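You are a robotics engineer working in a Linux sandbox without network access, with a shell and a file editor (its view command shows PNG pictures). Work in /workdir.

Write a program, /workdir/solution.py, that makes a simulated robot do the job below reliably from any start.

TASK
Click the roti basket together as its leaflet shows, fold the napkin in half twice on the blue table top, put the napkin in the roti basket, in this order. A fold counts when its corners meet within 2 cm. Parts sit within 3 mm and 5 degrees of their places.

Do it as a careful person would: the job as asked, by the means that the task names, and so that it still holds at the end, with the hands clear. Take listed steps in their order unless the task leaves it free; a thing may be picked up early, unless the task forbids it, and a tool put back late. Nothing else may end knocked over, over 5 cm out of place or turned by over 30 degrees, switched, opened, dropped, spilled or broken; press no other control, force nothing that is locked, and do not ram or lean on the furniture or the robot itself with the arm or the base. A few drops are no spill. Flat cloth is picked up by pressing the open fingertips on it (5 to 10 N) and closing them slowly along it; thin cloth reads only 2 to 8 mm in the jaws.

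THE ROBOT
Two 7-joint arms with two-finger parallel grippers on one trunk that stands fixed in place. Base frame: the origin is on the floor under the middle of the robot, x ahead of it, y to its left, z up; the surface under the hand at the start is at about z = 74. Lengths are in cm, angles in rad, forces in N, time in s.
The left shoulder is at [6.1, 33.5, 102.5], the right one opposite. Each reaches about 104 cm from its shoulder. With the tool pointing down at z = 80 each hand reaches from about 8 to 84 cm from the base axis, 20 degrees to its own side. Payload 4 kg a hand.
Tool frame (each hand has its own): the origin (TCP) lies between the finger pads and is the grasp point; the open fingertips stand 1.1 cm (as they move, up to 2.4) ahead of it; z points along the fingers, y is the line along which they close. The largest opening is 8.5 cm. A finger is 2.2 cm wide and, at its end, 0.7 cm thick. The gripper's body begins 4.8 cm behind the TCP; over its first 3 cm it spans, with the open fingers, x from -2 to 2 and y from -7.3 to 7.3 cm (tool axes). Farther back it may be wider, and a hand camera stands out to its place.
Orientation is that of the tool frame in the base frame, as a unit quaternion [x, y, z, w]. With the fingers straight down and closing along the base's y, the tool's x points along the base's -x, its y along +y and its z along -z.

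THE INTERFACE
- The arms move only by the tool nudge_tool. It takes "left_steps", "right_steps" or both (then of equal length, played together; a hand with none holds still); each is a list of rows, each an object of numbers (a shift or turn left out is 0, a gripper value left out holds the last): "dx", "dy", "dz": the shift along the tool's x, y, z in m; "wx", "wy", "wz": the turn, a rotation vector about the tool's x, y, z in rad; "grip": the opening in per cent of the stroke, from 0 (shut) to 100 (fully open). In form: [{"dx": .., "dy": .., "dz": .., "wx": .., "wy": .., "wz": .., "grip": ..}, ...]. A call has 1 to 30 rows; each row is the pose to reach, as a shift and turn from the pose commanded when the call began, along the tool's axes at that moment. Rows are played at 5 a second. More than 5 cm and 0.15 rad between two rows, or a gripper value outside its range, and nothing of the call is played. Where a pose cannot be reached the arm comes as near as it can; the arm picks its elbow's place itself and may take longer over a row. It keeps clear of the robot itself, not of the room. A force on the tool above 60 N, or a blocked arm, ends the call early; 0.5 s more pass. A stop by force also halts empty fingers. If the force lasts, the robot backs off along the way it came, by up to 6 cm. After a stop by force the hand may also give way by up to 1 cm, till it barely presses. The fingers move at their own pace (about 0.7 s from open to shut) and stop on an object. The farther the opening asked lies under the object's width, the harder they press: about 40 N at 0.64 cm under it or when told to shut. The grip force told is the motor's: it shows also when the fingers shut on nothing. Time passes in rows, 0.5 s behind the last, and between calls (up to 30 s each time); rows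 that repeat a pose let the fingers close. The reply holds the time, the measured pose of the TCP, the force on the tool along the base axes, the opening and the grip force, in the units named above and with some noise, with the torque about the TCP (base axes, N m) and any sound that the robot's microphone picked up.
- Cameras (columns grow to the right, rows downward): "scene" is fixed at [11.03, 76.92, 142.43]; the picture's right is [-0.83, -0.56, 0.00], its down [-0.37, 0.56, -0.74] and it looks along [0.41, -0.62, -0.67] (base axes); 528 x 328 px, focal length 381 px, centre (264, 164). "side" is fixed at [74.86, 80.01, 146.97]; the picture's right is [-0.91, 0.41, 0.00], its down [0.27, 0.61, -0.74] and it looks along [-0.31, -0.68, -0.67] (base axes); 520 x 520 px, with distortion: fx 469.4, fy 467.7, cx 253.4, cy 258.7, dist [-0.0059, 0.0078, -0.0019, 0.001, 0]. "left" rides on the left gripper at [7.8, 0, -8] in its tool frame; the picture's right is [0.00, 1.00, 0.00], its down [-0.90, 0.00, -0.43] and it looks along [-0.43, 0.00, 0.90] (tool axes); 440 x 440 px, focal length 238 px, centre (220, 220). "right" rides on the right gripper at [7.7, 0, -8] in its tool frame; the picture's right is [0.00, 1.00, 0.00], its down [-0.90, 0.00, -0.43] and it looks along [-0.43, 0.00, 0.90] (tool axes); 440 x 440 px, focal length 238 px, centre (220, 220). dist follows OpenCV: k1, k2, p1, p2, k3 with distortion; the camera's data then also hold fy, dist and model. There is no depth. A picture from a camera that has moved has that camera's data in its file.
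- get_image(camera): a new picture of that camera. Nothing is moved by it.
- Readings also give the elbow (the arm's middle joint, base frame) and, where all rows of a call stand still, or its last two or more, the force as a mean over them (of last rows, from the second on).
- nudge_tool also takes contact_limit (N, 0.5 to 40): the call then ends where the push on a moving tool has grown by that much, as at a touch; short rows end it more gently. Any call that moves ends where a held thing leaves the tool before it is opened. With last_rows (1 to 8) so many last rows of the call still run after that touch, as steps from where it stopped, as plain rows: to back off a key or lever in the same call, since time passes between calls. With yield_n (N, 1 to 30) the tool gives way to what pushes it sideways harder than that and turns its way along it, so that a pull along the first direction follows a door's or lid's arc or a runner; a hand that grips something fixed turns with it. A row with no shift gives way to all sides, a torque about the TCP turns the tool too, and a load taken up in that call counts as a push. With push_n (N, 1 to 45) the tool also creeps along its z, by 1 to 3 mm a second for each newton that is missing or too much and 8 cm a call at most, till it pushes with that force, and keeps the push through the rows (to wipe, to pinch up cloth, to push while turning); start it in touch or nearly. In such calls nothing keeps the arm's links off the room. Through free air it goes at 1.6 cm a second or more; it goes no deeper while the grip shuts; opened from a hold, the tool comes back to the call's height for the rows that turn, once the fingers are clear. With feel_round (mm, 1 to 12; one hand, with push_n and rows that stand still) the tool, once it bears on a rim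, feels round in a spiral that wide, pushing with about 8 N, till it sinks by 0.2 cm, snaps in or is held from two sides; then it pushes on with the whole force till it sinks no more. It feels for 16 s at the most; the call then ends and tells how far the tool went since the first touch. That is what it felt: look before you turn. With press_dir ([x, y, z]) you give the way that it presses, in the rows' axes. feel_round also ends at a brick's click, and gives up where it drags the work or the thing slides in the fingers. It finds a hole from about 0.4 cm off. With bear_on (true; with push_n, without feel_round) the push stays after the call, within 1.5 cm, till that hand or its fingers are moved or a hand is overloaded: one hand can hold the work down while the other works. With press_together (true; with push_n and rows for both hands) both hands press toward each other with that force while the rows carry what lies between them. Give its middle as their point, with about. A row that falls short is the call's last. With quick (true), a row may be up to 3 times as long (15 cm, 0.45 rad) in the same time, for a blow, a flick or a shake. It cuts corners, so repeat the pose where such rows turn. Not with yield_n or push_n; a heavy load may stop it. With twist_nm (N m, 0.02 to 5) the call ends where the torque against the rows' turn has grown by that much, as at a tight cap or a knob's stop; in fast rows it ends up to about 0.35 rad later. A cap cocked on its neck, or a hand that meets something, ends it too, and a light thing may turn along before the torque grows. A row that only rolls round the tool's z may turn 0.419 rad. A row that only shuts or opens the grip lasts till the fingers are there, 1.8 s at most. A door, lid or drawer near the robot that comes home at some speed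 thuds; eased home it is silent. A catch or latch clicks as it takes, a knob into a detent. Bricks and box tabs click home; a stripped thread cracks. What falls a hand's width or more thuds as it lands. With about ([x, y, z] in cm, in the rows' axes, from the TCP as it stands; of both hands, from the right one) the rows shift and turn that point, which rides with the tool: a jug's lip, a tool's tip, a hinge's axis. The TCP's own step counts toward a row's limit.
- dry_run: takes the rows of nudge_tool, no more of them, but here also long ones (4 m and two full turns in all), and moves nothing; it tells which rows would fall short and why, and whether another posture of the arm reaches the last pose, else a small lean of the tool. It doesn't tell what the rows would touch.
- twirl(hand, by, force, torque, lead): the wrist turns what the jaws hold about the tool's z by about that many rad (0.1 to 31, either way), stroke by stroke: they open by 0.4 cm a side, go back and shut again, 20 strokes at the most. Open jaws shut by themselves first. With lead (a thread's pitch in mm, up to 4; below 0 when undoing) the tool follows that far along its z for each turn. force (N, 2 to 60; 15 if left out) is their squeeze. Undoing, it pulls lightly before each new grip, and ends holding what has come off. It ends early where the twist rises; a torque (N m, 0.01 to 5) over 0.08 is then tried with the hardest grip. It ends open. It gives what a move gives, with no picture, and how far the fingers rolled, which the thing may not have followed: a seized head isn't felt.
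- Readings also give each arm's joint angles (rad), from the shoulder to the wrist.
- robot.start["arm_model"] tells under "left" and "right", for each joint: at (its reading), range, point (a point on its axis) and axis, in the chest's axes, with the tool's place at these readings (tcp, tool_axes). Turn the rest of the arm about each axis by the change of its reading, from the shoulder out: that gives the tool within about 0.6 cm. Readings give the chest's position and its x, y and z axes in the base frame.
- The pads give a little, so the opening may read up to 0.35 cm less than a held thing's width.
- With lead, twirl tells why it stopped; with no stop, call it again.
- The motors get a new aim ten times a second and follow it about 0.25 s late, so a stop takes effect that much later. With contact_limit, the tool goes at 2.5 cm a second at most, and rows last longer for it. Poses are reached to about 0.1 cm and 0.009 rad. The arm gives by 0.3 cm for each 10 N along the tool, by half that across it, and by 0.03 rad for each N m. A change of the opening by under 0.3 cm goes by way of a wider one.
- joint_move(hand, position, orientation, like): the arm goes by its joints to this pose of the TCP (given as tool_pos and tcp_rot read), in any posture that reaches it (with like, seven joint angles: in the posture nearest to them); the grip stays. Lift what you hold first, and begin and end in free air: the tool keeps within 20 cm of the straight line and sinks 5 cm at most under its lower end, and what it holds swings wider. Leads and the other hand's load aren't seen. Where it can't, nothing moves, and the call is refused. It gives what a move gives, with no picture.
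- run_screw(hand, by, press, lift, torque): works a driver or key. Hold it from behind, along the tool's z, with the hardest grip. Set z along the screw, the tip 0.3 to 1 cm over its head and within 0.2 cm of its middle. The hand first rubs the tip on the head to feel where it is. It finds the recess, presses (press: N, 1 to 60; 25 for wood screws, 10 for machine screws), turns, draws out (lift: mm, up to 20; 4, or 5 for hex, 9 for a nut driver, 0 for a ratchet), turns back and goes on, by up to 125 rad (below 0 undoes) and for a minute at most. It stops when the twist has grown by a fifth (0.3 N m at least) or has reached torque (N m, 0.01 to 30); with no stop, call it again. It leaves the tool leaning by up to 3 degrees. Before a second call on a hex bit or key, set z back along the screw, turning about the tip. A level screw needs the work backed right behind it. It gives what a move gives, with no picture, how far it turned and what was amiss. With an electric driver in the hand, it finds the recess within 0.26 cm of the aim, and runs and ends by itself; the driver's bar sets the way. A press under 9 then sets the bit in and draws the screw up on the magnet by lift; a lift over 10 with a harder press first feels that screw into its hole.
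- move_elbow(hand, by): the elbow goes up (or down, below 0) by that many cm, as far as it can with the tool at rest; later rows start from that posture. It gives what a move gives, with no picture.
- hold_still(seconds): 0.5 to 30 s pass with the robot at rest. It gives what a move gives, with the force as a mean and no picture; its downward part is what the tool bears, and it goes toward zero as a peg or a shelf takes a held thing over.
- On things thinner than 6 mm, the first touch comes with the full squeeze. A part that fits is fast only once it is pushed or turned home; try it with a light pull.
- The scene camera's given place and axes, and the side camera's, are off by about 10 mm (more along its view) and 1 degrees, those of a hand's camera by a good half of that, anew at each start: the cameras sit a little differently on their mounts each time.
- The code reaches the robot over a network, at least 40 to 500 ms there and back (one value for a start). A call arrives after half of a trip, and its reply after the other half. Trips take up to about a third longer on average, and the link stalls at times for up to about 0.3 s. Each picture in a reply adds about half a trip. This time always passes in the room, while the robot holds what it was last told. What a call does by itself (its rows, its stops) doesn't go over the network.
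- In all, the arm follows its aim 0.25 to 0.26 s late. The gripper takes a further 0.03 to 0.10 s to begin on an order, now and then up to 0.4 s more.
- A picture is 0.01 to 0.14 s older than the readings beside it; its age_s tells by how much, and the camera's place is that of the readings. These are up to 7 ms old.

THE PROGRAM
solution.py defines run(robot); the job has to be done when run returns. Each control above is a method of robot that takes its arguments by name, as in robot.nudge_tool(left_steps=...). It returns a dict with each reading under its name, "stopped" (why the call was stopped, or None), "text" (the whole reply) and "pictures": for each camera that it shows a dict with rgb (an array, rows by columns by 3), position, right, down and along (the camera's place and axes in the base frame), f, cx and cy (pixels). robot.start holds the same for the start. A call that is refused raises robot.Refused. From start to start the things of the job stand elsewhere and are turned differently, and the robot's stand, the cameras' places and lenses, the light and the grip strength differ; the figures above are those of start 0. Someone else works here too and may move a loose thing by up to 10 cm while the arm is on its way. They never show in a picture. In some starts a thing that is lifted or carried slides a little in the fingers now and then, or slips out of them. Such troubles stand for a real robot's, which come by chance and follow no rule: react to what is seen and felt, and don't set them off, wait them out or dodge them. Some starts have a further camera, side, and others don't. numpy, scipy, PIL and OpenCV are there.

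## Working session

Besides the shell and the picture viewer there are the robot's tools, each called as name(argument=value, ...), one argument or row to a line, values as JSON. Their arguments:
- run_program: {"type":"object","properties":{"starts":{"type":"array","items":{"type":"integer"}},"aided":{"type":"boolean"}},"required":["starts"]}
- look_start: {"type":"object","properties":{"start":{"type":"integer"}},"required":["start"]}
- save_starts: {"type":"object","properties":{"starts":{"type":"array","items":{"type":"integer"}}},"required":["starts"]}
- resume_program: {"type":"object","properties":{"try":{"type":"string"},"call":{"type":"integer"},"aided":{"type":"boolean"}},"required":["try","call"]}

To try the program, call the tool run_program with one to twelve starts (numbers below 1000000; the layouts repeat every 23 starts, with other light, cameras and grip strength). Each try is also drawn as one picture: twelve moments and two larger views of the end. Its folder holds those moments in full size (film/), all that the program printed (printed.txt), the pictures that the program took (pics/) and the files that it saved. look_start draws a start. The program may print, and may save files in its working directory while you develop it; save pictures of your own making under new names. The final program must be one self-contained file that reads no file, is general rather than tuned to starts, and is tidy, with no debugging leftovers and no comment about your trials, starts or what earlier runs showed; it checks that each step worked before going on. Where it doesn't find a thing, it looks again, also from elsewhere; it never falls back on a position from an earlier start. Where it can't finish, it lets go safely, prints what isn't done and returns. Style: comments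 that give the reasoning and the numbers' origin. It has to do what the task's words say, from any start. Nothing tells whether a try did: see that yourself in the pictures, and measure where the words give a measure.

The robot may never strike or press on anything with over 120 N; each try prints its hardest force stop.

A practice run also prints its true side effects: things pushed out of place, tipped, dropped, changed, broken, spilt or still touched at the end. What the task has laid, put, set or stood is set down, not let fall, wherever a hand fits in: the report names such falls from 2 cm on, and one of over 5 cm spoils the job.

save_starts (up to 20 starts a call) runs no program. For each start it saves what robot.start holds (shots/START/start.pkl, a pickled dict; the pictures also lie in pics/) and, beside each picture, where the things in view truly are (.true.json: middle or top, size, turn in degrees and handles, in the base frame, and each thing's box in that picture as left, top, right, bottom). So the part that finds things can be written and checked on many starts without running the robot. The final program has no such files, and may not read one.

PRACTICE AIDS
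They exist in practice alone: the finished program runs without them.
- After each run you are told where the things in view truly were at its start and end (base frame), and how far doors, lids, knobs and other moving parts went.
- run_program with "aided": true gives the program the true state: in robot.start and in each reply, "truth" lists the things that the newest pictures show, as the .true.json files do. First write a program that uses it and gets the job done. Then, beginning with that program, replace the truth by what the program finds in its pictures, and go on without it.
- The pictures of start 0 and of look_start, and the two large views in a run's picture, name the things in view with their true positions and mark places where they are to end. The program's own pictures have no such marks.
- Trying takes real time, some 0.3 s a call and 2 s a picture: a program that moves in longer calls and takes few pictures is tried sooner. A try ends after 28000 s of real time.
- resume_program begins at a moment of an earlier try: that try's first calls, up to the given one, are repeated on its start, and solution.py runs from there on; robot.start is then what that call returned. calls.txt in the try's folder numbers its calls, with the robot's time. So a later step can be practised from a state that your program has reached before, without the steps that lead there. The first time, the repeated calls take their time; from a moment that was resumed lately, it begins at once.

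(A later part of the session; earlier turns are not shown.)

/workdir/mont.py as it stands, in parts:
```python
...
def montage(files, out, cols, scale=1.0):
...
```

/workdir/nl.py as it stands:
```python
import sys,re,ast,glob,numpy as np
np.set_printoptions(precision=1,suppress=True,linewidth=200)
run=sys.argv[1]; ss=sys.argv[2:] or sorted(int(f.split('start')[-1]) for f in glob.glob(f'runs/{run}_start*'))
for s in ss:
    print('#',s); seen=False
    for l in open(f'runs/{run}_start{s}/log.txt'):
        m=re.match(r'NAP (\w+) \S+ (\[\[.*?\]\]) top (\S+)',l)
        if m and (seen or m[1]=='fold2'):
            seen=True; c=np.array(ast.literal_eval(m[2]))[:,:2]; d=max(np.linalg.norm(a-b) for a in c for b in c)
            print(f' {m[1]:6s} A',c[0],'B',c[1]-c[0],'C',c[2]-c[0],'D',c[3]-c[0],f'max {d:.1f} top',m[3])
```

```bash
cd /workdir && python nl.py 038 && cat c17.py && cat cbase.py | head -120
```

```text
# 1
 fold2  A [53.7 17.3] B [-0.2 -0.7] C [-0.6  0.3] D [-0.8 -0.2] max 1.1 top 76.7
 pinch  A [53.5 17.5] B [-0.2 -0.7] C [-0.6  0.2] D [-0.8 -0.2] max 1.0 top 77.1
 carry  A [ 48.5 -21.7] B [ 0.6 -0.7] C [-0.3 -0.6] D [-0.1 -0.8] max 0.9 top 86.5
 carry  A [ 54.3 -35.6] B [ 0.1 -1. ] C [-0.6 -1. ] D [-0.3 -1. ] max 1.2 top 80.7
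 end    A [ 54.2 -35.6] B [ 0.2 -1. ] C [-0.5 -0.9] D [-0.3 -0.9] max 1.0 top 79.2
# 6
 fold2  A [58.6 17.6] B [-0.7 -0.7] C [-0.8  1.7] D [-0.4 -0.6] max 2.4 top 76.7
 pinch  A [58.6 17.8] B [-0.9 -0.8] C [-0.9  1.5] D [-0.4 -0.7] max 2.3 top 76.9
 carry  A [ 51.1 -11.4] B [ 0.1 -0.9] C [-1.6  0.1] D [ 0.4 -0.7] max 2.2 top 86.1
 carry  A [ 56.4 -25.6] B [-0.8 -0.5] C [-1.9 -0.3] D [ 0.2 -0.9] max 2.2 top 80.5
 end    A [ 56.4 -25.7] B [-0.7 -0.5] C [-1.9 -0.2] D [ 0.2 -0.9] max 2.2 top 79.4
# 7
 fold2  A [52.9 22.2] B [-0.4  0.2] C [-1.2  1.3] D [-0.5 -0.4] max 1.8 top 76.0
 pinch  A [52.7 22.5] B [-0.4  0. ] C [-1.2  1.2] D [-0.5 -0.5] max 1.8 top 76.7
 carry  A [ 46.1 -13.7] B [-0.4 -0.9] C [-1.6 -1.2] D [ 0.3 -0.7] max 2.0 top 86.2
 carry  A [ 52.3 -27.1] B [-1.6 -1.7] C [-2.2 -1.9] D [ 0.  -0.8] max 2.9 top 80.4
 end    A [ 52. -27.] B [-1.5 -1.8] C [-2.1 -2. ] D [ 0.1 -0.8] max 2.9 top 79.3
# 11
 fold2  A [52.1 18.1] B [ 0.5 -1.5] C [ 0.4 -0.5] D [-2.6 -0.5] max 3.3 top 76.9
 pinch  A [52.2 18.1] B [ 0.6 -1.9] C [ 0.4 -0.7] D [-2.7 -0.5] max 3.6 top 76.5
 carry  A [ 48.2 -17.8] B [ 2.  -0.7] C [ 1.1 -0.1] D [-1.1 -2.3] max 3.5 top 85.8
 carry  A [ 53.9 -31.6] B [ 1.1 -0.7] C [ 0.5 -0.4] D [-0.8 -1.8] max 2.2 top 80.1
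 end    A [ 53.9 -31.6] B [ 1.1 -0.6] C [ 0.5 -0.3] D [-0.8 -1.8] max 2.2 top 78.7
# 12
 fold2  A [49.3 22.7] B [ 1.8 -2. ] C [0.7 1. ] D [ 2.8 -1.6] max 3.3 top 76.3
 pinch  A [49.5 23.4] B [ 1.9 -1.9] C [0.8 1. ] D [ 2.9 -1.6] max 3.3 top 76.1
 carry  A [ 44.5 -15.9] B [2.7 0.4] C [-0.4  1.1] D [2.7 2. ] max 3.4 top 85.2
 carry  A [ 51.6 -28.4] B [ 0.1 -1.4] C [-2.7 -0.9] D [2.3 1.1] max 5.4 top 79.3
 end    A [ 51.6 -28.3] B [ 0.1 -1.4] C [-2.8 -1. ] D [2.2 1. ] max 5.4 top 77.7
# 14
 fold2  A [51.6 19.7] B [ 1.1 -1.6] C [1.2 2.8] D [1.9 1.2] max 4.4 top 77.7
 pinch  A [52.5 19.6] B [ 1.2 -1.6] C [1.4 2.7] D [2.  1.1] max 4.3 top 76.4
 carry  A [ 47.9 -12.9] B [1.8 0.5] C [-1.8  2.3] D [-0.1  2.3] max 4.0 top 85.7
 carry  A [ 53.6 -27.2] B [1.5 1.4] C [-2.1  2.5] D [-0.5  2.4] max 3.8 top 80.1
 end    A [ 53.6 -27.1] B [1.4 1.4] C [-2.2  2.4] D [-0.6  2.3] max 3.7 top 79.3
# 15
 fold2  A [50.4 23.6] B [-0.5 -0.3] C [-1.3  2.2] D [-0.3 -0.6] max 3.0 top 76.5
 pinch  A [50.3 23.8] B [-0.6 -0.4] C [-1.3  1.9] D [-0.3 -0.8] max 2.9 top 76.2
 carry  A [44. -9.] B [-0.5 -0.8] C [-2.5 -0.6] D [ 0.5 -0.6] max 3.0 top 85.6
 carry  A [ 50.  -22.4] B [-0.6 -0.4] C [-2.9 -1.3] D [ 0.5 -0.8] max 3.4 top 79.6
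 end    A [ 50.  -22.4] B [-0.7 -0.4] C [-2.9 -1.3] D [ 0.5 -0.8] max 3.4 top 79.1
# 16
 fold2  A [51.3 22.5] B [ 2.5 -2.5] C [1.6 0.1] D [ 2.4 -1. ] max 3.5 top 76.2
 pinch  A [50.7 22.2] B [ 2.5 -2.5] C [1.6 0. ] D [ 2.4 -1. ] max 3.5 top 76.3
 carry  A [ 40.5 -15.3] B [2.6 1.5] C [0.2 0.9] D [1.3 2.3] max 3.0 top 85.4
 carry  A [ 48.1 -28. ] B [2.2 0.6] C [0.  0.3] D [1.1 2. ] max 2.3 top 79.6
 end    A [ 48.2 -28.1] B [2.1 0.6] C [-0.1  0.3] D [1. 2.] max 2.2 top 79.2
# 17
 fold2  A [57.9 18.4] B [ 0.  -0.4] C [-0.5  0.7] D [-0.6 -0.4] max 1.2 top 76.1
 pinch  A [57.8 18.6] B [ 0.1 -0.5] C [-0.5  0.5] D [-0.5 -0.4] max 1.2 top 76.8
 carry  A [ 53.4 -15.4] B [ 0.3 -0.4] C [-0.7 -0.4] D [ 0.  -0.7] max 1.0 top 86.1
 carry  A [ 58.2 -28.9] B [-0.6 -0.8] C [-1.4 -1.2] D [ 0.  -0.7] max 1.8 top 80.3
 end    A [ 58.2 -28.9] B [-0.6 -0.8] C [-1.5 -1.1] D [ 0.  -0.7] max 1.9 top 79.3
# 20
 fold2  A [51.  24.1] B [ 0.2 -0.7] C [-0.1  0.3] D [-0.4 -0.5] max 1.0 top 77.0
 pinch  A [51.  24.2] B [ 0.1 -1. ] C [-0.1  0.1] D [-0.4 -0.5] max 1.1 top 76.9
 carry  A [43.2 -5.2] B [ 1. -1.] C [ 0.  -0.6] D [ 0.3 -0.6] max 1.4 top 86.0
 carry  A [ 48.8 -19.1] B [-0.2 -1.5] C [-1.1 -1.5] D [-0.1 -0.8] max 1.9 top 80.3
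 end    A [ 48.8 -19.1] B [-0.2 -1.6] C [-1.1 -1.5] D [-0.1 -0.8] max 1.9 top 78.6
# 21
 fold2  A [51. 22.] B [-0.2 -0.1] C [-0.5  0.9] D [-0.6 -0.4] max 1.3 top 76.1
 pinch  A [50.9 22.6] B [-0.1 -0.1] C [-0.6  0.8] D [-0.6 -0.4] max 1.2 top 76.6
 carry  A [ 44.7 -15.9] B [-0.1 -0.3] C [-1.  -0.1] D [ 0.1 -0.7] max 1.3 top 85.9
 carry  A [ 51.5 -29.4] B [-0.7 -0.7] C [-1.4 -0.5] D [-0.1 -0.9] max 1.5 top 80.2
 end    A [ 51.4 -29.4] B [-0.7 -0.6] C [-1.3 -0.5] D [ 0.  -0.9] max 1.4 top 79.4
# 22
 fold2  A [53.7 22.2] B [-0.1 -0.7] C [-0.6  0.2] D [-0.9 -0.3] max 1.0 top 76.5
 pinch  A [53.6 22.2] B [-0.3 -0.9] C [-0.7  0.1] D [-0.9 -0.3] max 1.1 top 76.7
 carry  A [ 47.3 -10.3] B [-1.3 -1.9] C [-1.8 -2.1] D [-0.2 -0.9] max 2.8 top 86.1
 carry  A [ 53.7 -23.2] B [-3.5 -3.2] C [-3.2 -3.4] D [-0.6 -1.1] max 4.7 top 80.2
 end    A [ 53.5 -22.9] B [-2.5 -3.3] C [-3.2 -3.5] D [-0.6 -1.1] max 4.7 top 78.1
def main(robot,k):
    a=Arms(robot); h='right'; O=np.array([39,8,74.]); phi=(0,15,30)[k%3]; back=(0,-30)[k//3%2]; H=(6.5,9)[k//6]
    u,d,c4=twofold(a,O,end=179)
    K=np.array(tru(a,'napkin')[0]['corners']); nose=np.sort((K-O)@u)[:2].mean(); print('K',K.tolist(),nose)
    O=O+nose*u+d*((c4[0]-O)@d+12.6)
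    e,inw,th,b=(O+1.0*d+0.3*u,unit(u-d),10,4.2)
    P=scoop(a,h,e,inw,th,b); op=a.opening(h)
    c5=nap(a,'pin3'); print('RES',1,0,op,k,*c4.ravel(),*c5.ravel())
    t0=P.point([0,0,TIP]); w0=azimuth(inw)
    G=lambda p,z,way,th=0:tips_at(at_height(p,74+z),down(way-90,th,way))
    Bk=flat(50.5,-26.1,-97); w1=83+phi; q=lambda s:Bk.p+heading(w1)*s; s1=-7.5-phi/30
    mid=(t0+q(17))/2
    a.move(h,G(t0-inw,2.5,w0,th),G(mid,H-2,(w0+2*w1)/3,th/2),G(q(17),H-0.5,w1),G(q(12),H,w1),step=1.2); c6=nap(a,'lift3'); print('RES',2,phi,H,k,*c5.ravel(),*c6.ravel())
    end=G(q(s1),2.6,w1,back)
    a.move(h,G(q(3),H,w1,back/2),G(q(s1+3.5),5,w1,back),end,step=1.1); c8=nap(a,'laid3')
    a.move(h,end,end,grip=2.5); a.move(h,end.backed(3),G(q(-2),15,83),step=1); c9=nap(a,'f3'); shot(a,h,'f3r')
    print('RES',3,phi,back,H,*c4.ravel(),*c9.ravel())
def pinch(a,S,W,F=7,n=None,above=0.7):
    n=n or int(round(W/0.37))
    g=W/STROKE*100
    T={h:p.shifted(above*UP) for h,p in S.items()}
    if W>5:
        tip=np.interp(g,[20,35,60,100],[2.42,2.35,2.06,1.08]); T={h:p.backed(tip-2.3) for h,p in T.items()}
    ok=a.move_both(T,step=2,grip=W); a.move_both(T)
    if not ok: say(a,'short False',*S)
    a.nudge(**{h+'_steps':[{}]*7 for h in S},push_n=F)
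    rows=[{}]*2+[{'grip':min(100,x)} for x in np.linspace(g,0,n)]+[{'grip':0}]
    a.nudge(**{h+'_steps':rows for h in S},push_n=F); say(a,'pinched',*S)
def lay(a,S,d,end,prof,tag='',step=1.1,spin=0,cam='side'):
    """prof: (travel, height, tilt) knots; end: where the middle of the tips ends; spin: turn about the vertical while hanging"""
    if len(S)==2:
        h0,h1=S; u=unit(S[h1].p-S[h0].p); S={h0:S[h0].shifted(0.1*u),h1:S[h1].shifted(-0.1*u)}
    mid=np.mean([p.point([0,0,TIP]) for p in S.values()],0); to=at_height(end,mid[2])
    def at(p,s,z,t,f=1,g=1):
        Rz=turn(UP,spin*g)
        return tips_at(mid+f*(to-mid+d*(s-prof[-1][0]))+Rz@(p.point([0,0,TIP])-mid)+z*UP,turn(np.cross(UP,d),t)@Rz@p.R)
    z0=prof[0][1]
    if spin: K=[(0,z0*f,0,0,0) for f in np.linspace(0.1,1,10)]+[(0,z0,0,f,f) for f in (1-np.cos(np.linspace(0,np.pi,21)[1:]))/2]
    else: K=[(0,z0*min(1,f*1.3),0,f,0) for f in np.linspace(0,1,int(np.linalg.norm(at(S[h0],*prof[0]).p-S[h0].p)/1.5)+2)[1:]]
    ok=a.play({h:[at(p,*k) for k in K] for h,p in S.items()})
    if not ok: print('note upfail',a.reply['text'][-90:].replace('\n',' '))
    if tag: nap(a,'hang'+tag,cam)
    K=[np.array(k0)+f*(np.array(k1)-k0) for k0,k1 in zip(prof,prof[1:]) for f in np.linspace(0,1,int(max(np.hypot(k1[0]-k0[0],k1[1]-k0[1])/step,abs(k1[2]-k0[2])/6))+2)[1:]]
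    ok=a.play({h:[at(p,*k) for k in K] for h,p in S.items()})
    if not ok: print('note dnfail',a.reply['text'][-90:].replace('\n',' '))
    if tag: nap(a,'laid'+tag,cam)
def release(a,S,d,far=3,op=2.1,rise=2.5):
    E={h:a.pose(h) for h in S}
    a.play({h:[E[h]]*3 for h in S},grip=op)
    a.play({h:[E[h].shifted(d*far*f+rise*f*UP) for f in np.linspace(0.1,1,6)]+[E[h].shifted(d*far+(rise+6*f)*UP) for f in np.linspace(0.3,1,3)] for h in S})
def fold1(a,W=4.4):
    a.unwind('left',Pose([48,24,92],down(60))); a.unwind('right',Pose([48,-12,92],down(-60)))
    A,B,C,D=nap(a)
    ml,mr=(A+D)/2,(B+C)/2; u=unit(at_height(ml-mr,0)); yaw=azimuth(u)
    S={'left':tips_at(ml-3*u,down(yaw)),'right':tips_at(mr+3*u,down(yaw+180))}
    a.move_both({h:S[h].shifted(5*UP) for h in S},grip=W)
    pinch(a,S,W,n=12)
    lay(a,S,heading(180),[41,8],[(0,17,0),(21,0.6,0)]); release(a,S,heading(180))
    return nap(a,'f1')
def sweep(a,E,out,b,o=0.6,F=8,L=7):
    """E: edge points per hand (left is the far one); out: outward direction"""
    yaw=azimuth(np.cross([0,np.sign(out[1]),0]*np.abs(out[1])+[out[0]*np.sign(out[1]),0,0] if 0 else out*np.sign(out[1]),UP)); W=b+o
    S={h:tips_at(at_height(E[h],74.2)+out*(o-b)/2,down(yaw+(0 if h=='left' else 180),-L)) for h in E}
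    a.move_both({h:S[h].shifted(5*UP) for h in S},grip=W)
    T={h:S[h].shifted(0.8*UP) for h in S}; a.move_both(T,step=2); a.move_both(T)
    a.nudge(**{h+'_steps':[{}]*7 for h in S},push_n=F)
    ws=list(np.linspace(W,0,int(W/0.34)+1))+[0]*4
    a.nudge(**{h+'_steps':[{'grip':100*w/STROKE,'dy':-(out@S[h].R[:,1])*(W-w2)/200} for w,w2 in zip([W]+ws[:-1],ws)] for h in S},push_n=F)
    say(a,'pinched',*S)
    return {h:tips_at(at_height(E[h],74.0)-out*b,S[h].R) for h in S}
def path(a,S,d,K,step=1.2,**kw):
    """K: knots (travel, height, tilt), the first is where it is"""
    at=lambda p,s,z,t=0:tips_at(p.point([0,0,TIP])+d*s+z*UP,turn(np.cross(UP,d),t)@p.R)
    K=[np.r_[k,0][:3] for k in K]
    K=[k0+f*(k1-k0) for k0,k1 in zip(K,K[1:]) for f in np.linspace(0,1,int(max(np.hypot(*(k1-k0)[:2])/step,abs(k1[2]-k0[2])/6))+2)[1:]]
    if not a.play({h:[at(p,*k) for k in K] for h,p in S.items()},**kw): print('note fail',a.reply['text'][-90:].replace('\n',' '))
def crease_pinch(a,E,out,b,o,lean,F=7,pin=1):
    W=b+o; u=np.cross(out,UP)
    S={h:tips_at(at_height(E[h],74.3)+out*(o-b)/2,down(azimuth(u)+(0 if h=='left' else 180),-lean[h])) for h in E}
    a.move_both({h:S[h].shifted(7*UP) for h in S},grip=W)
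    T={h:S[h].shifted(1.2*UP) for h in S}; a.move_both(T,step=2); a.move_both(T)
    a.nudge(**{h+'_steps':[{}]*8 for h in S},push_n=F)
    ws=list(np.linspace(W,0,int(W/0.34)+1))+[0]*4
    a.nudge(**{h+'_steps':[{'grip':100*w/STROKE,'dy':-pin*(out@S[h].R[:,1])*(W-w2)/200} for w,w2 in zip([W]+ws[:-1],ws)] for h in S},push_n=F)
    say(a,'pinched',*S)
    return {h:tips_at(at_height(E[h],74.0)-out*(b*pin+(1-pin)*(b-o)/2),S[h].R) for h in S}
def start_fold(a,O):
    a.unwind('left',Pose([48,24,92],down(60))); a.unwind('right',Pose([48,-12,92],down(-60)))
    A,B,C,D=nap(a)
    ml,mr=(A+D)/2,(B+C)/2; u=unit(at_height(ml-mr,0)); yaw=azimuth(u); d=np.cross(UP,u)
    S={'left':tips_at(ml-3*u,down(yaw)),'right':tips_at(mr+3*u,down(yaw+180))}
    a.move_both({h:S[h].shifted(5*UP) for h in S},grip=4.4)
    pinch(a,S,4.4,n=12)
    lay(a,S,d,O,[(0,17,0),(21,0.6,0)]); release(a,['left'],d)
    a.move('left',Pose([42,42,92],down(80))); nap(a,'f1')
    return u,d,S['right'].R,np.linalg.norm(ml-mr)/2-3
def scoop(a,h,e,inw,th,b,o=1.0,F=6,pin=1):
    """e: point on the nose; inw: direction into the cloth"""
    W=(b+o)/np.cos(np.radians(th)); Rr=down(wrap(azimuth(inw)-90,180),th,azimuth(inw)); c=Rr[:,1]*np.sign(Rr[:,1]@inw)
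    tip=lambda w:np.interp(w/STROKE*100,[20,35,60,100],[2.42,2.35,2.06,1.08])
    def at(w,adv,z): return Pose(at_height(e,74+z+0.7*np.sin(np.radians(th)))+inw*(adv-o)+c*w/2,Rr).backed(tip(w))
    a.move(h,at(W,0,7),grip=W); a.move(h,at(W,0,1.2),step=2)
    a.nudge(**{h+'_steps':[{}]*8},push_n=F)
    P0=at(W,0,0); ws=list(np.linspace(W,0,int(W/0.34)+1))+[0]*4; rows=[]
    for w,w2 in zip([W]+ws[:-1],ws):
        q=P0.local(at(w2,(W-w2)*np.cos(np.radians(th))*pin,0).p-(tip(W)-tip(w2))*Rr[:,2]*0)
        rows.append({'grip':100*w/STROKE,'dy':q[1]/100,'dz':q[2]/100})
    a.nudge(**{h+'_steps':rows},push_n=F); say(a,'pinched',h)
    return a.pose(h)
def twofold(a,O,end=180,ins=3,flatten=True,dr=0):
    h,g='right','left'; W=4.2
    a.unwind('left',Pose([48,24,92],down(60))); a.unwind('right',Pose([48,-12,92],down(-60)))
    A,B,C,D=nap(a)
    ml,mr=(A+D)/2,(B+C)/2; u=unit(at_height(ml-mr,0)); yaw=azimuth(u); d=np.cross(UP,u)
    S={'left':tips_at(ml-ins*u,down(yaw)),'right':tips_at(mr+ins*u,down(yaw+180))}
    a.move_both({h:S[h].shifted(5*UP) for h in S},grip=W)
    pinch(a,S,W,n=12); a.nudge(left_steps=[{}]*2,right_steps=[{}]*2)
    lay(a,S,d,O,[(0,17,0),(21,0.6,0)]); release(a,[g],d)
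    a.move(g,Pose([42,44,94],down(80))); c1=nap(a,'f1')
    R0=S[h].R; r=np.linalg.norm(ml-mr)/2-ins
    def at(t,z): return tips_at(O+turn(UP,t)@(-u)*(np.sqrt(r*r-max(0,z-1.6)**2)+dr*t/180)+z*UP,turn(UP,t)@R0)
    def go(*K,n=6): a.play({h:[at(*(np.array(k0)+f*(np.array(k1)-k0))) for k0,k1 in zip(K,K[1:]) for f in np.linspace(0,1,2+int(max(abs(k1[0]-k0[0])/n,abs(k1[1]-k0[1])/(n/4))))[1:]]})
    E=(end,1.6); go((0,0.7),(15,4),(45,6),(135,6),(end-15,4),E); c2=nap(a,'a0')
    M=at(*E).point([0,0,TIP]); R=at(*E).R
    T=lambda s,z,t=0,w=0:tips_at(at_height(M,74+z)+d*s+w*u,turn(np.cross(UP,-d),-t)@R)
    a.move(h,T(0,1.6),T(0,1.6),grip=1.5); a.move(h,T(0.5,3),T(1,6),step=0.8)
    if flatten:
        a.move(h,T(-1,5),grip=0); a.move(h,T(-0.5,2.5),T(1.3,1.0),step=0.6); a.nudge(right_steps=[{}]*8,push_n=3)
        P=a.pose(h); a.play({h:[P.shifted(d*f) for f in np.linspace(0.2,1.2,6)]},push_n=2)
        a.move(h,a.pose(h).shifted(6*UP),step=1.5)
    c4=nap(a,'pr'); print('RES',0,end,ins,dr,*c2.ravel(),*c4.ravel())
    a.move(h,Pose(O-d*2+22*UP,down(0))); shot(a,h,'over')
    return u,d,c4
```

```bash
cd /workdir && ls runs/038_start22 | grep png | tail -16; cat mont.py; ls runs/038_start22/film runs/038_start22/*.png | head -30; ls runs/038_start22/pics | tail -8
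```

```text
069_in_l.png
070_look_down_r.png
071_pinch.png
072_carry.png
073_carry.png
074_fold1.png
075_carry.png
076_fold2.png
077_look_down_r.png
078_look_down_r.png
079_pinch.png
080_carry.png
081_carry.png
082_look_down_r.png
083_end.png
film.png
import sys, cv2, numpy as np
def montage(files, out, cols, scale=1.0):
    ims=[cv2.imread(f) if isinstance(f,str) else f for f in files]
    ims=[i for i in ims if i is not None]
    if scale!=1: ims=[cv2.resize(i,None,fx=scale,fy=scale,interpolation=cv2.INTER_CUBIC) for i in ims]
    h=max(i.shape[0] for i in ims); w=max(i.shape[1] for i in ims)
    rows=(len(ims)+cols-1)//cols
    M=np.zeros((rows*h,cols*w,3),np.uint8)
    for k,i in enumerate(ims):
        M[k//cols*h:k//cols*h+i.shape[0],k%cols*w:k%cols*w+i.shape[1]]=i
    cv2.imwrite(out,M)
if __name__=='__main__':
    montage(sys.argv[4:],sys.argv[1],int(sys.argv[2]),float(sys.argv[3]))
runs/038_start22/001_first_look_l.png
runs/038_start22/002_first_look_r.png
runs/038_start22/003_survey_r.png
runs/038_start22/004_calibrate_l.png
runs/038_start22/005_calibrate_l.png
runs/038_start22/006_calibrate_l.png
runs/038_start22/007_calibrate_l.png
runs/038_start22/008_calibrate_l.png
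runs/038_start22/009_calibrate_r.png
runs/038_start22/010_calibrate_r.png
runs/038_start22/011_calibrate_r.png
runs/038_start22/012_calibrate_r.png
runs/038_start22/013_calibrate_r.png
runs/038_start22/014_survey_r.png
runs/038_start22/015_survey_l.png
runs/038_start22/016_approach_l.png
runs/038_start22/017_approach_l.png
runs/038_start22/018_pick_l.png
runs/038_start22/019_approach_r.png
runs/038_start22/020_approach_r.png
runs/038_start22/021_pick_r.png
runs/038_start22/022_insert_r.png
runs/038_start22/023_insert_r.png
runs/038_start22/024_in_r.png
runs/038_start22/025_approach_l.png
runs/038_start22/026_approach_l.png
runs/038_start22/027_pick_l.png
runs/038_start22/028_approach_r.png
runs/038_start22/029_approach_r.png
runs/038_start22/030_pick_r.png
311_scene.json
311_scene.png
312_scene.json
312_scene.png
313_left.json
313_left.png
314_right.json
314_right.png
```

```bash
cd /workdir && python - <<'E'
import cv2,glob
from mont import montage
ims=[]
for s in (22,20):
    g=sorted(glob.glob(f'runs/038_start{s}/0*.png'))
    f=g[-8:]
    ims+=[cv2.imread(x) for x in (f[2],f[6])]
    ims+=[cv2.resize(cv2.imread(x)[60:260,180:450],None,fx=2,fy=2,interpolation=cv2.INTER_CUBIC) for x in (f[4],)]
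montage(ims,'v.png',3)
E
```

```text
(no output)
```

View /workdir/v.png

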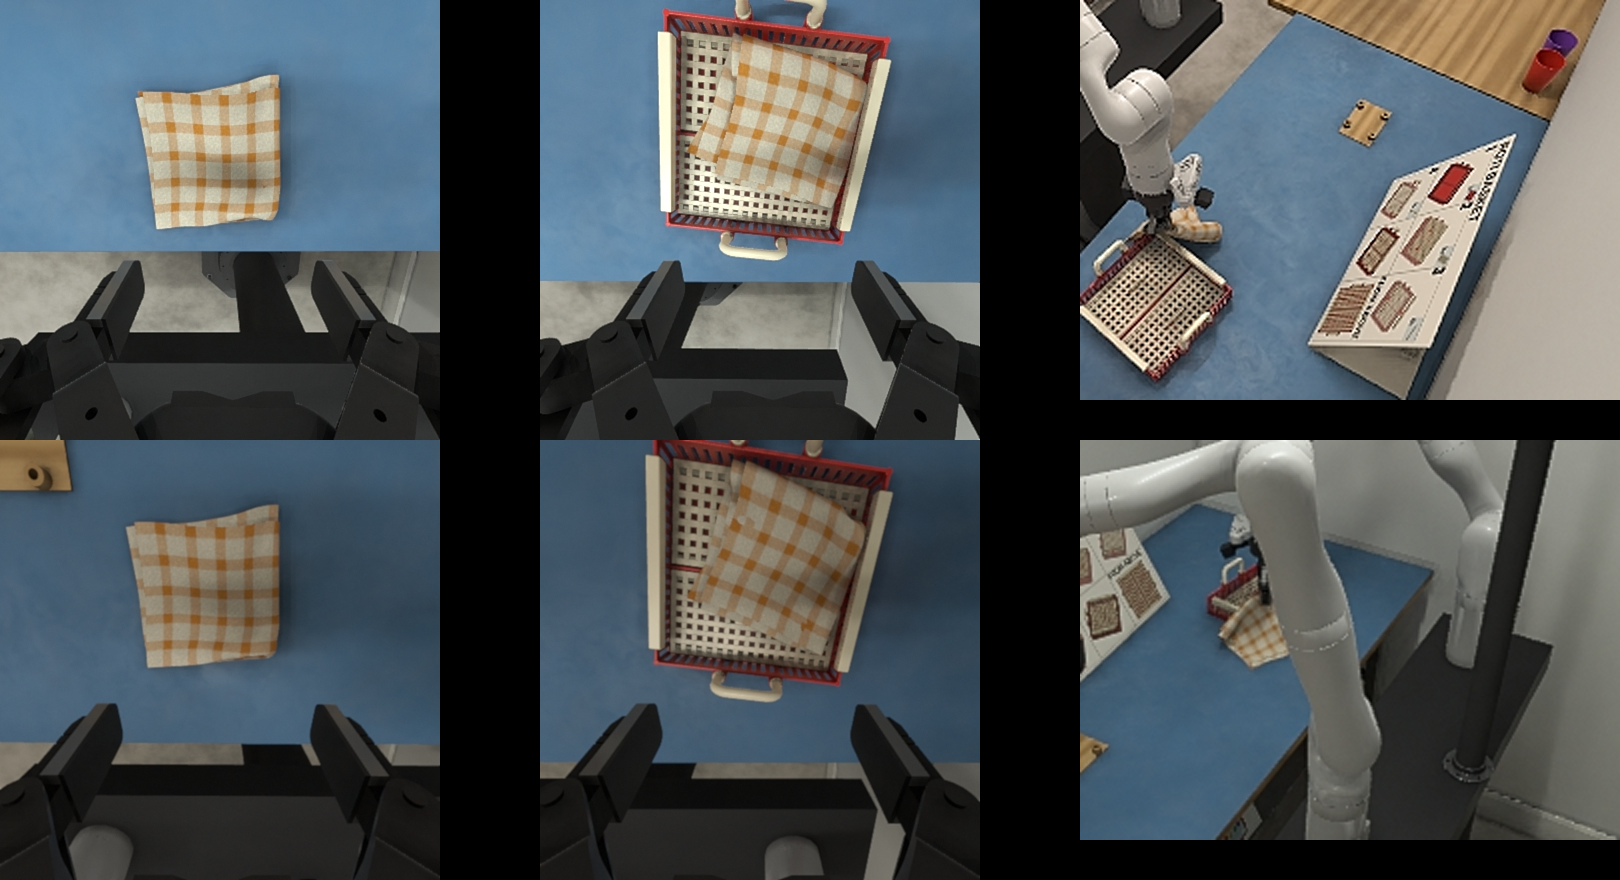

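```bash
cd /workdir && ls -t *.py | tr '\n' ' '; echo; for f in c1.py c2.py c3.py; do echo "=== $f"; cat $f | cut -c1-220; done 2>/dev/null | head -120
```

```text
nl.py t30.py solution.py l3.py l2.py l1.py p5_cloth.py p4_basket.py p3_scene.py p1_motion.py dev2.py m1.py mockb.py t26.py p2_vision.py p6_main.py t25.py t24.py t20.py t23.py t21.py t22.py vu.py t6.py t5.py t3.py vt.py t4.py t2.py t1.py cal.py a2.py lg.py a1.py mocka.py c17.py c16.py c15.py cbase.py c14.py c13.py c12.py c11.py c10.py r9.py c9.py r8.py c8.py c7.py c6.py c5.py c4.py mock.py cl.py pin.py c3.py c2.py c1.py dev.py base.py crop.py caltest.py mm.py tab.py mont.py 
=== c1.py
def pinch(a,S,W,F=7,n=10):
    T={h:p.shifted(0.7*UP) for h,p in S.items()}
    ok=a.move_both(T,step=2,grip=W); a.move_both(T)
    a.nudge(**{h+'_steps':[{}]*7 for h in S},push_n=F)
    rows=[{}]*2+[{'grip':x} for x in np.linspace(W/STROKE*100,0,n)]+[{'grip':0}]*4
    a.nudge(**{h+'_steps':rows for h in S},push_n=F); say(a,'pinched',*S)
def lay(a,S,d,shift,H=18.0,run=21.0,tag=''):
    if len(S)==2:
        h0,h1=S; u=unit(S[h1].p-S[h0].p); S={h0:S[h0].shifted(0.1*u),h1:S[h1].shifted(-0.1*u)}
    ok=a.play({h:[p.shifted(shift*f+H*f*UP) for f in np.linspace(0.05,1,16)] for h,p in S.items()}); say(a,f'up {ok}',*S)
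    ok=a.play({h:[p.shifted(shift+d*run*f+(H+(0.6-H)*f)*UP) for f in np.linspace(0.03,1,21)] for h,p in S.items()}); say(a,f'dn {ok}',*S)
    release(a,S,d)
def release(a,S,d):
    E={h:a.pose(h) for h in S}
    a.play({h:[E[h]]*3 for h in S},grip=2.1)
    a.play({h:[E[h].shifted(d*4*f+2.5*f*UP) for f in np.linspace(0.1,1,8)]+[E[h].shifted(d*4+(2.5+8*f)*UP) for f in np.linspace(0.3,1,3)] for h in S})
def main(robot,k):
    a=Arms(robot)
    W2,IN,T=[(4.5,2.5,0),(4.5,2.5,1),(4.5,2.0,2),(4.5,2.0,3),(5.0,2.5,4),(5.0,2.5,5),(5.5,2.5,6),(5.5,2.0,7)][k%8]; print('variant',k,W2,IN,T)
    A,B,C,D=nap(a)
    ml,mr=(A+D)/2,(B+C)/2; u=unit(at_height(ml-mr,0)); yaw=azimuth(u)
    S={'left':tips_at(ml-3*u,down(yaw)),'right':tips_at(mr+3*u,down(yaw+180))}
    for h in S: a.move(h,S[h].shifted(9*UP),grip=4.4)
    say(a,'over'); pinch(a,S,4.4)
    lay(a,S,heading(180),np.array([14.,0,0]),tag='1')
    c=nap(a,'f1')
    e=c.mean(0); u=unit(at_height(c[0]+c[3]-c[1]-c[2],0)); v=np.cross(u,UP); yaw=azimuth(v)
    S={'right':tips_at(e-12.3*v+0.15*UP,down(yaw+180,-12)),'left':tips_at(e-IN*v+0.15*UP,down(yaw,-12))}
    a.move('left',Pose([56,22,88],S['left'].R))
    for h in S: a.move(h,S[h].backed(8),grip=W2); say(a,'over',h)
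    pinch(a,S,W2); nap(a,'n2s')
    lay(a,S,-u,u*17,tag='2'); 
    a.move('right',Pose([45,-30,92],down(-90))); a.move('left',Pose([57,3,90],down(0)),grip=8.5); c=nap(a,'f2','left')
    a.move('left',Pose([45,30,92],down(0)))
    t=tru(a,'napkin')[0]; print(t['corners']); K=np.array(t['corners']); m=K.mean(0); m[2]=74.3
    ext=lambda d:np.sort((K-m)@d)[2:].mean()
    cu,cv,ov,ou=ext(-u),ext(-v),ext(v),ext(u); print('ext',cu,cv,ov,ou)
    # pinch point, closing direction, width, drag direction (pointing away from the napkin's middle)
    P,close,W,d=[(m-u*(cu-1.5),u,5,-u),(m-u*(cu-3.0),u,4.5,-u),(m-u*(cu-2.5),v,5,-u),(m,u,5,None),
                 (m-u*(cu-2.8)-v*(cv-2.8),unit(u-v),4.5,-unit(u+v)),(m-u*(cu-2)-v*(cv-2),unit(u+v),5,-unit(u+v)),
                 (m+u*(ou-3)+v*(ov-3),unit(u-v),4.5,unit(u+v)),(m-v*(cv-1.5),v,5,-v)][T]
    h='right'; bk=tru(a,'roti basket')[0] if tru(a,'roti basket') else robot.start['truth'][0]; bc=np.array([*bk['centre'][:2],75.2])
    best=None
    for s in (90,-90):
        G=tips_at(P,down(azimuth(close)+s))
        for q in range(4):
            Rq=turn(UP,bk['yaw']+90*q-azimuth(u)); E=Pose(bc+Rq@(G.p-m),Rq@G.R)
            cost=max(a.strain(h,G),a.strain(h,E))+0.001*abs(wrap(bk['yaw']+90*q-azimuth(u)))
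            if best is None or cost<best[0]: best=cost,G,E,Rq
    _,G,E,Rq=best
    a.move(h,G.shifted(8*UP),grip=W); pinch(a,{h:G},W,8); shot(a,h,'t0')
    if d is None: H=14; d=np.zeros(3); run=0
    else: H=min(np.linalg.norm(P-m)+(10.6 if T in(4,5,6) else 7.5),22)+5; run=H-5
    a.move(h,G.shifted(H*UP),step=1.2); nap(a,'t1'); d=Rq@d
    a.move(h,E.shifted(-d*run+(H-1)*UP),step=2); say(a,'carried',h)
    a.move(h,E.shifted(-d*run+(H-4)*UP),E.shifted(1.0*UP),step=1); say(a,'laid',h); nap(a,'t2')
    a.grip([h],2.1); a.move(h,E.shifted(3*UP+d*0.5),E.shifted(10*UP),step=1)
    a.move(h,Pose(bc+[0,0,14],down(0)),grip=8.5); nap(a,'t3',h)
=== c2.py
def pinch(a,S,W,F=7,n=10):
    T={h:p.shifted(0.7*UP) for h,p in S.items()}
    ok=a.move_both(T,step=2,grip=W); a.move_both(T)
    if not ok: say(a,'short False',*S)
    a.nudge(**{h+'_steps':[{}]*7 for h in S},push_n=F)
    rows=[{}]*2+[{'grip':x} for x in np.linspace(W/STROKE*100,0,n)]+[{'grip':0}]
    a.nudge(**{h+'_steps':rows for h in S},push_n=F); say(a,'pinched',*S)
def lay(a,S,d,shift,H=18.0,run=21.0,tag='',rel=0):
    if len(S)==2:
        h0,h1=S; u=unit(S[h1].p-S[h0].p); S={h0:S[h0].shifted(0.1*u),h1:S[h1].shifted(-0.1*u)}
    ok=a.play({h:[p.shifted(shift*f+H*f*UP) for f in np.linspace(0.05,1,16)] for h,p in S.items()}); say(a,f'up {ok}',*S)
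    if tag: nap(a,'hang'+tag)
    ok=a.play({h:[p.shifted(shift+d*run*f+(H+(0.6-H)*f)*UP) for f in np.linspace(0.03,1,21)] for h,p in S.items()}); say(a,f'dn {ok}',*S)
    if tag: nap(a,'laid'+tag)
    release(a,S,d,rel)
def release(a,S,d,rel):
    E={h:a.pose(h) for h in S}
    a.play({h:[E[h]]*3 for h in S},grip=2.1)
    far=(4,1.5)[rel]
    a.play({h:[E[h].shifted(d*far*f+2.5*f*UP) for f in np.linspace(0.1,1,8)]+[E[h].shifted(d*far+(2.5+6*f)*UP) for f in np.linspace(0.3,1,3)] for h in S})
def main(robot,k):
    a=Arms(robot)
    V=[(2.7,3.3,4.4,7,12,10,0),(2.7,3.3,4.0,7,12,10,0),(2.7,3.3,4.4,10,12,10,1),(2.7,3.3,4.4,5,12,10,1),
       (2.0,3.3,4.4,7,10,10,0),(3.3,3.3,4.4,7,14,10,1),(1.5,2.7,4.4,7,6,10,0),(2.7,3.3,4.7,7,12,10,1),
       (2.7,3.3,4.4,7,12,5,0),(2.7,3.3,4.2,7,12,7,1),(2.0,3.0,3.7,7,8,10,0),(1.0,3.3,4.2,7,7,10,1)][k%12]
    NI,IN,W2,F2,L,n,rel=V; print('variant',k,V)
    a.unwind('left',Pose([48,18,98],down(60))); a.unwind('right',Pose([48,-22,98],down(-60))); say(a,'unwound')
    A,B,C,D=nap(a)
    ml,mr=(A+D)/2,(B+C)/2; u=unit(at_height(ml-mr,0)); yaw=azimuth(u)
    S={'left':tips_at(ml-3*u,down(yaw)),'right':tips_at(mr+3*u,down(yaw+180))}
    a.move_both({h:S[h].shifted(5*UP) for h in S},grip=4.4)
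    pinch(a,S,4.4,n=7)
    lay(a,S,heading(180),np.array([8.,0,0]))
    c=nap(a,'f1')
    e=c.mean(0); u=unit(at_height(c[0]+c[3]-c[1]-c[2],0)); v=np.cross(u,UP); yaw=azimuth(v)
    S={'right':tips_at(e-(15-NI)*v+0.15*UP,down(yaw+180,-L)),'left':tips_at(e-IN*v+0.15*UP,down(yaw,-L))}
    a.move('left',Pose([56,22,86],S['left'].R))
    for h in S: a.move(h,S[h].shifted(5*UP),grip=W2); say(a,'over',h)
    pinch(a,S,W2,F2,n); nap(a,'pin2'); shot(a,'left','n2')
    lay(a,S,-u,u*15,tag='2',rel=rel); c=nap(a,'f2')
    t=tru(a,'napkin')[0]; K=np.array(t['corners']); m=K.mean(0); m[2]=74.1
    ext=lambda d:np.sort((K-m)@d)[2:].mean()
    cu=ext(-u); print('ext',cu,ext(-v),ext(v),ext(u))
    ins=(1.5,1.0,0.5)[k%3]; W3=(5,4.4,4)[k%3]; print('repinch',ins,W3)
    S={h:p.shifted(u*((m-p.p)@u-cu+ins)) for h,p in S.items()}
    a.move_both({h:S[h].shifted(5*UP) for h in S},grip=W3)
    pinch(a,S,W3,7,7); nap(a,'pin3'); shot(a,'left','n3')
    lay(a,S,-u,u*21,H=20,run=19,tag='3',rel=1)
    a.move('right',Pose([40,-20,92],down(-150))); a.move('left',Pose([53,0,90],down(0)),grip=8.5); c=nap(a,'f3','left')
=== c3.py
def pinch(a,S,W,F=7,n=10):
    T={h:p.shifted(0.7*UP) for h,p in S.items()}
    ok=a.move_both(T,step=2,grip=W); a.move_both(T)
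    if not ok: say(a,'short False',*S)
    a.nudge(**{h+'_steps':[{}]*7 for h in S},push_n=F)
    rows=[{}]*2+[{'grip':x} for x in np.linspace(W/STROKE*100,0,n)]+[{'grip':0}]
    a.nudge(**{h+'_steps':rows for h in S},push_n=F); say(a,'pinched',*S)
def lay(a,S,d,shift,prof,tag='',step=1.1):
    """prof: (travel, height, tilt) knots"""
    if len(S)==2:
```

```bash
cd /workdir && cat t30.py && cat vu.py && python t30.py 2>&1 | tail -30
```

```text
exec(open('vu.py').read()); exec(open('p5_cloth.py').read())
L=[]
for s in (1,14,21):
    v,d=V(38,s,'middle_line') if glob.glob(f'runs/038_start{s}/*middle_line*') else V(38,s,'look_down')
    t=[t for t in d['truth'] if t['name']=='napkin'][0]; c=np.array(t['own_corners']); m=c.mean(0)
    P=cloth_points(v,m,18,74.1); u=unit((c[0]+c[3]-c[1]-c[2])*[1,1,0]); x=np.cross(u,UP)
    X,Y=(P-m)@x,(P-m)@u
    print(s,'corners',((c-m)@np.array([x,u]).T).round(1).tolist())
    for nm,A,B in(('left',X,Y),('right',X,-Y),('far',Y,X),('near',Y,-X)):
        print(' ',nm,np.array([B[abs(A-k)<0.2].max() for k in np.arange(-13.5,14,1.5)]).round(1))
    im=v.sample(v.rgb,lattice(at_height(m,74.1),17,0.05))[::-1,::-1,::-1]; L.append(im.astype(np.uint8))
montage(L[:2],'tmp.png',2,1)
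# offline prelude for pkl files of dev2.py
import itertools,glob,pickle,sys,time,os
for f in('p1_motion.py','p2_vision.py','p3_scene.py','p4_basket.py'): exec(open(f).read())
np.set_printoptions(precision=2,suppress=True,linewidth=200)
from mont import montage
def load(f): return pickle.load(open(f,'rb'))
SH={s.name:s for s in(BASKET,GRID,TRIM,HANDLE,HOLDER,NAPKIN,LEAFLET)}
NAME={'basket':'roti basket','grid':'steam grid','trim':'rim trim','handle':'basket handle'}
def tpose(t):
    n=t['name']; x,y,z=t['centre']
    dy,dz={'steam grid':(90,-0.05),'rim trim':(0,0.65),'basket handle':(90,2.05),'roti basket':(0,-2.25)}[n]
    return flat(x,y,t['yaw']+dy,z+dz)
def tru(d,name): return [t for t in d['truth'] if t['name']==name and 'centre' in t]
def tool_of(d): h=d['cam']; return Pose(d['last'][h+'_tool_pos'],Rotation.from_quat(d['last'][h+'_tcp_rot']).as_matrix())
def mk(d): return View(d['pic'],Pose(*d['mount']),tool_of(d),d['last'][d['cam']+'_opening'])
def V(r,s,n):
    f=sorted(glob.glob(f'runs/{r:03d}_start{s}/{n:03d}_*.pkl' if isinstance(n,int) else f'runs/{r:03d}_start{s}/*{n}*.pkl'))[0]; d=load(f); return mk(d),d
def nums(P): return np.r_[P.p,np.degrees(Rotation.from_matrix(P.R).as_rotvec())]
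def err(P,T): e=T.inverse()@P; return np.r_[e.p,wrap(e.yaw,180)]
def big(v,z=2): return cv2.resize(v.rgb[...,::-1].astype(np.uint8),None,fx=z,fy=z,interpolation=cv2.INTER_CUBIC)
def overlay(v,z=2,crop=None,im=None):
    im=big(v,z) if im is None else im; px,out,off,w,g,_=v.last
    for p,o,f,ww,gg in zip(px,out,off,w,g):
        q=(p+(f+gg)*o+.5)*z-.5; cv2.circle(im,tuple(int(x) for x in np.round(q)),1,(0,200,0) if ww>.5 and abs(gg)<1 else (255,0,255) if ww>.5 else (0,255,255),-1)
    return im if crop is None else im[crop[1]*z:crop[3]*z,crop[0]*z:crop[2]*z]
class FA:
    pass
def scene_of(d):
    s=Scene(FA()); s.near_edge,s.right_end=d['bounds']
    for n,v in d['loose'].items(): s.loose[SH[n]]=[Pose(*x) for x in v]
    s.seated=[(SH[n],Pose(*x)) for n,x in d['seated']]
    return s
def heldpose(r,s,n):
    for f in sorted(glob.glob(f'runs/{r:03d}_start{s}/*measure_held*.pkl'))[::-1]:
        if int(os.path.basename(f)[:3])<=n:
            h=load(f)['held']; return SH[h[0]],Pose(*h[2])
1 corners [[-15.2, 15.1], [-14.7, -15.0], [14.7, -15.0], [15.2, 14.9]]
  left [15.2 15.  14.9 14.8 14.6 14.7 14.7 14.7 14.7 14.7 14.6 14.5 14.4 14.4 14.3 14.4 14.5 14.7 14.9]
  right [15.3 15.1 15.1 15.  15.1 15.2 15.3 15.5 15.7 15.8 15.9 15.8 15.7 15.6 15.4 15.3 15.2 15.1 15.2]
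  far [15.8 15.8 15.9 15.6 15.7 15.8 15.9 16.2 16.4 16.4 16.5 16.3 16.4 16.  16.  15.6 15.6 15.5 15.5]
  near [14.8 14.6 14.5 14.3 14.2 14.2 14.2 14.1 14.2 14.2 14.2 14.1 14.  14.1 14.1 14.3 14.6 14.9 15.2]
14 corners [[-15.2, 15.4], [-15.2, -14.8], [15.2, -15.5], [15.2, 14.8]]
  left [15.4 15.3 15.1 15.  15.  15.  14.9 14.9 14.9 14.8 14.7 14.6 14.4 14.3 14.4 14.4 14.5 14.7 14.8]
  right [14.9 14.9 14.8 14.9 15.  15.1 15.3 15.6 15.7 15.8 15.8 15.8 15.7 15.6 15.6 15.4 15.4 15.4 15.4]
  far [15.1 15.2 15.1 15.1 15.2 15.3 15.6 15.8 16.  16.  16.  15.9 15.7 15.6 15.5 15.3 15.3 15.3 15.2]
  near [15.3 15.3 15.  14.8 14.7 14.6 14.6 14.7 14.6 14.6 14.5 14.4 14.3 14.3 14.4 14.5 14.7 15.1 15.2]
21 corners [[-15.2, 15.5], [-15.2, -14.9], [15.2, -15.4], [15.2, 14.8]]
  left [15.4 15.3 15.1 15.  15.  15.  14.9 14.9 14.9 14.8 14.8 14.6 14.5 14.4 14.4 14.4 14.6 14.8 14.9]
  right [14.9 14.9 14.9 14.9 15.  15.1 15.2 15.5 15.6 15.7 15.8 15.8 15.7 15.6 15.5 15.4 15.4 15.3 15.3]
  far [15.4 15.4 15.3 15.3 15.4 15.5 15.7 15.9 16.1 16.2 16.2 16.1 15.9 15.7 15.6 15.5 15.4 15.5 15.3]
  near [15.1 15.  14.8 14.6 14.5 14.4 14.4 14.5 14.5 14.4 14.4 14.3 14.2 14.2 14.3 14.4 14.6 15.  15.1]
```

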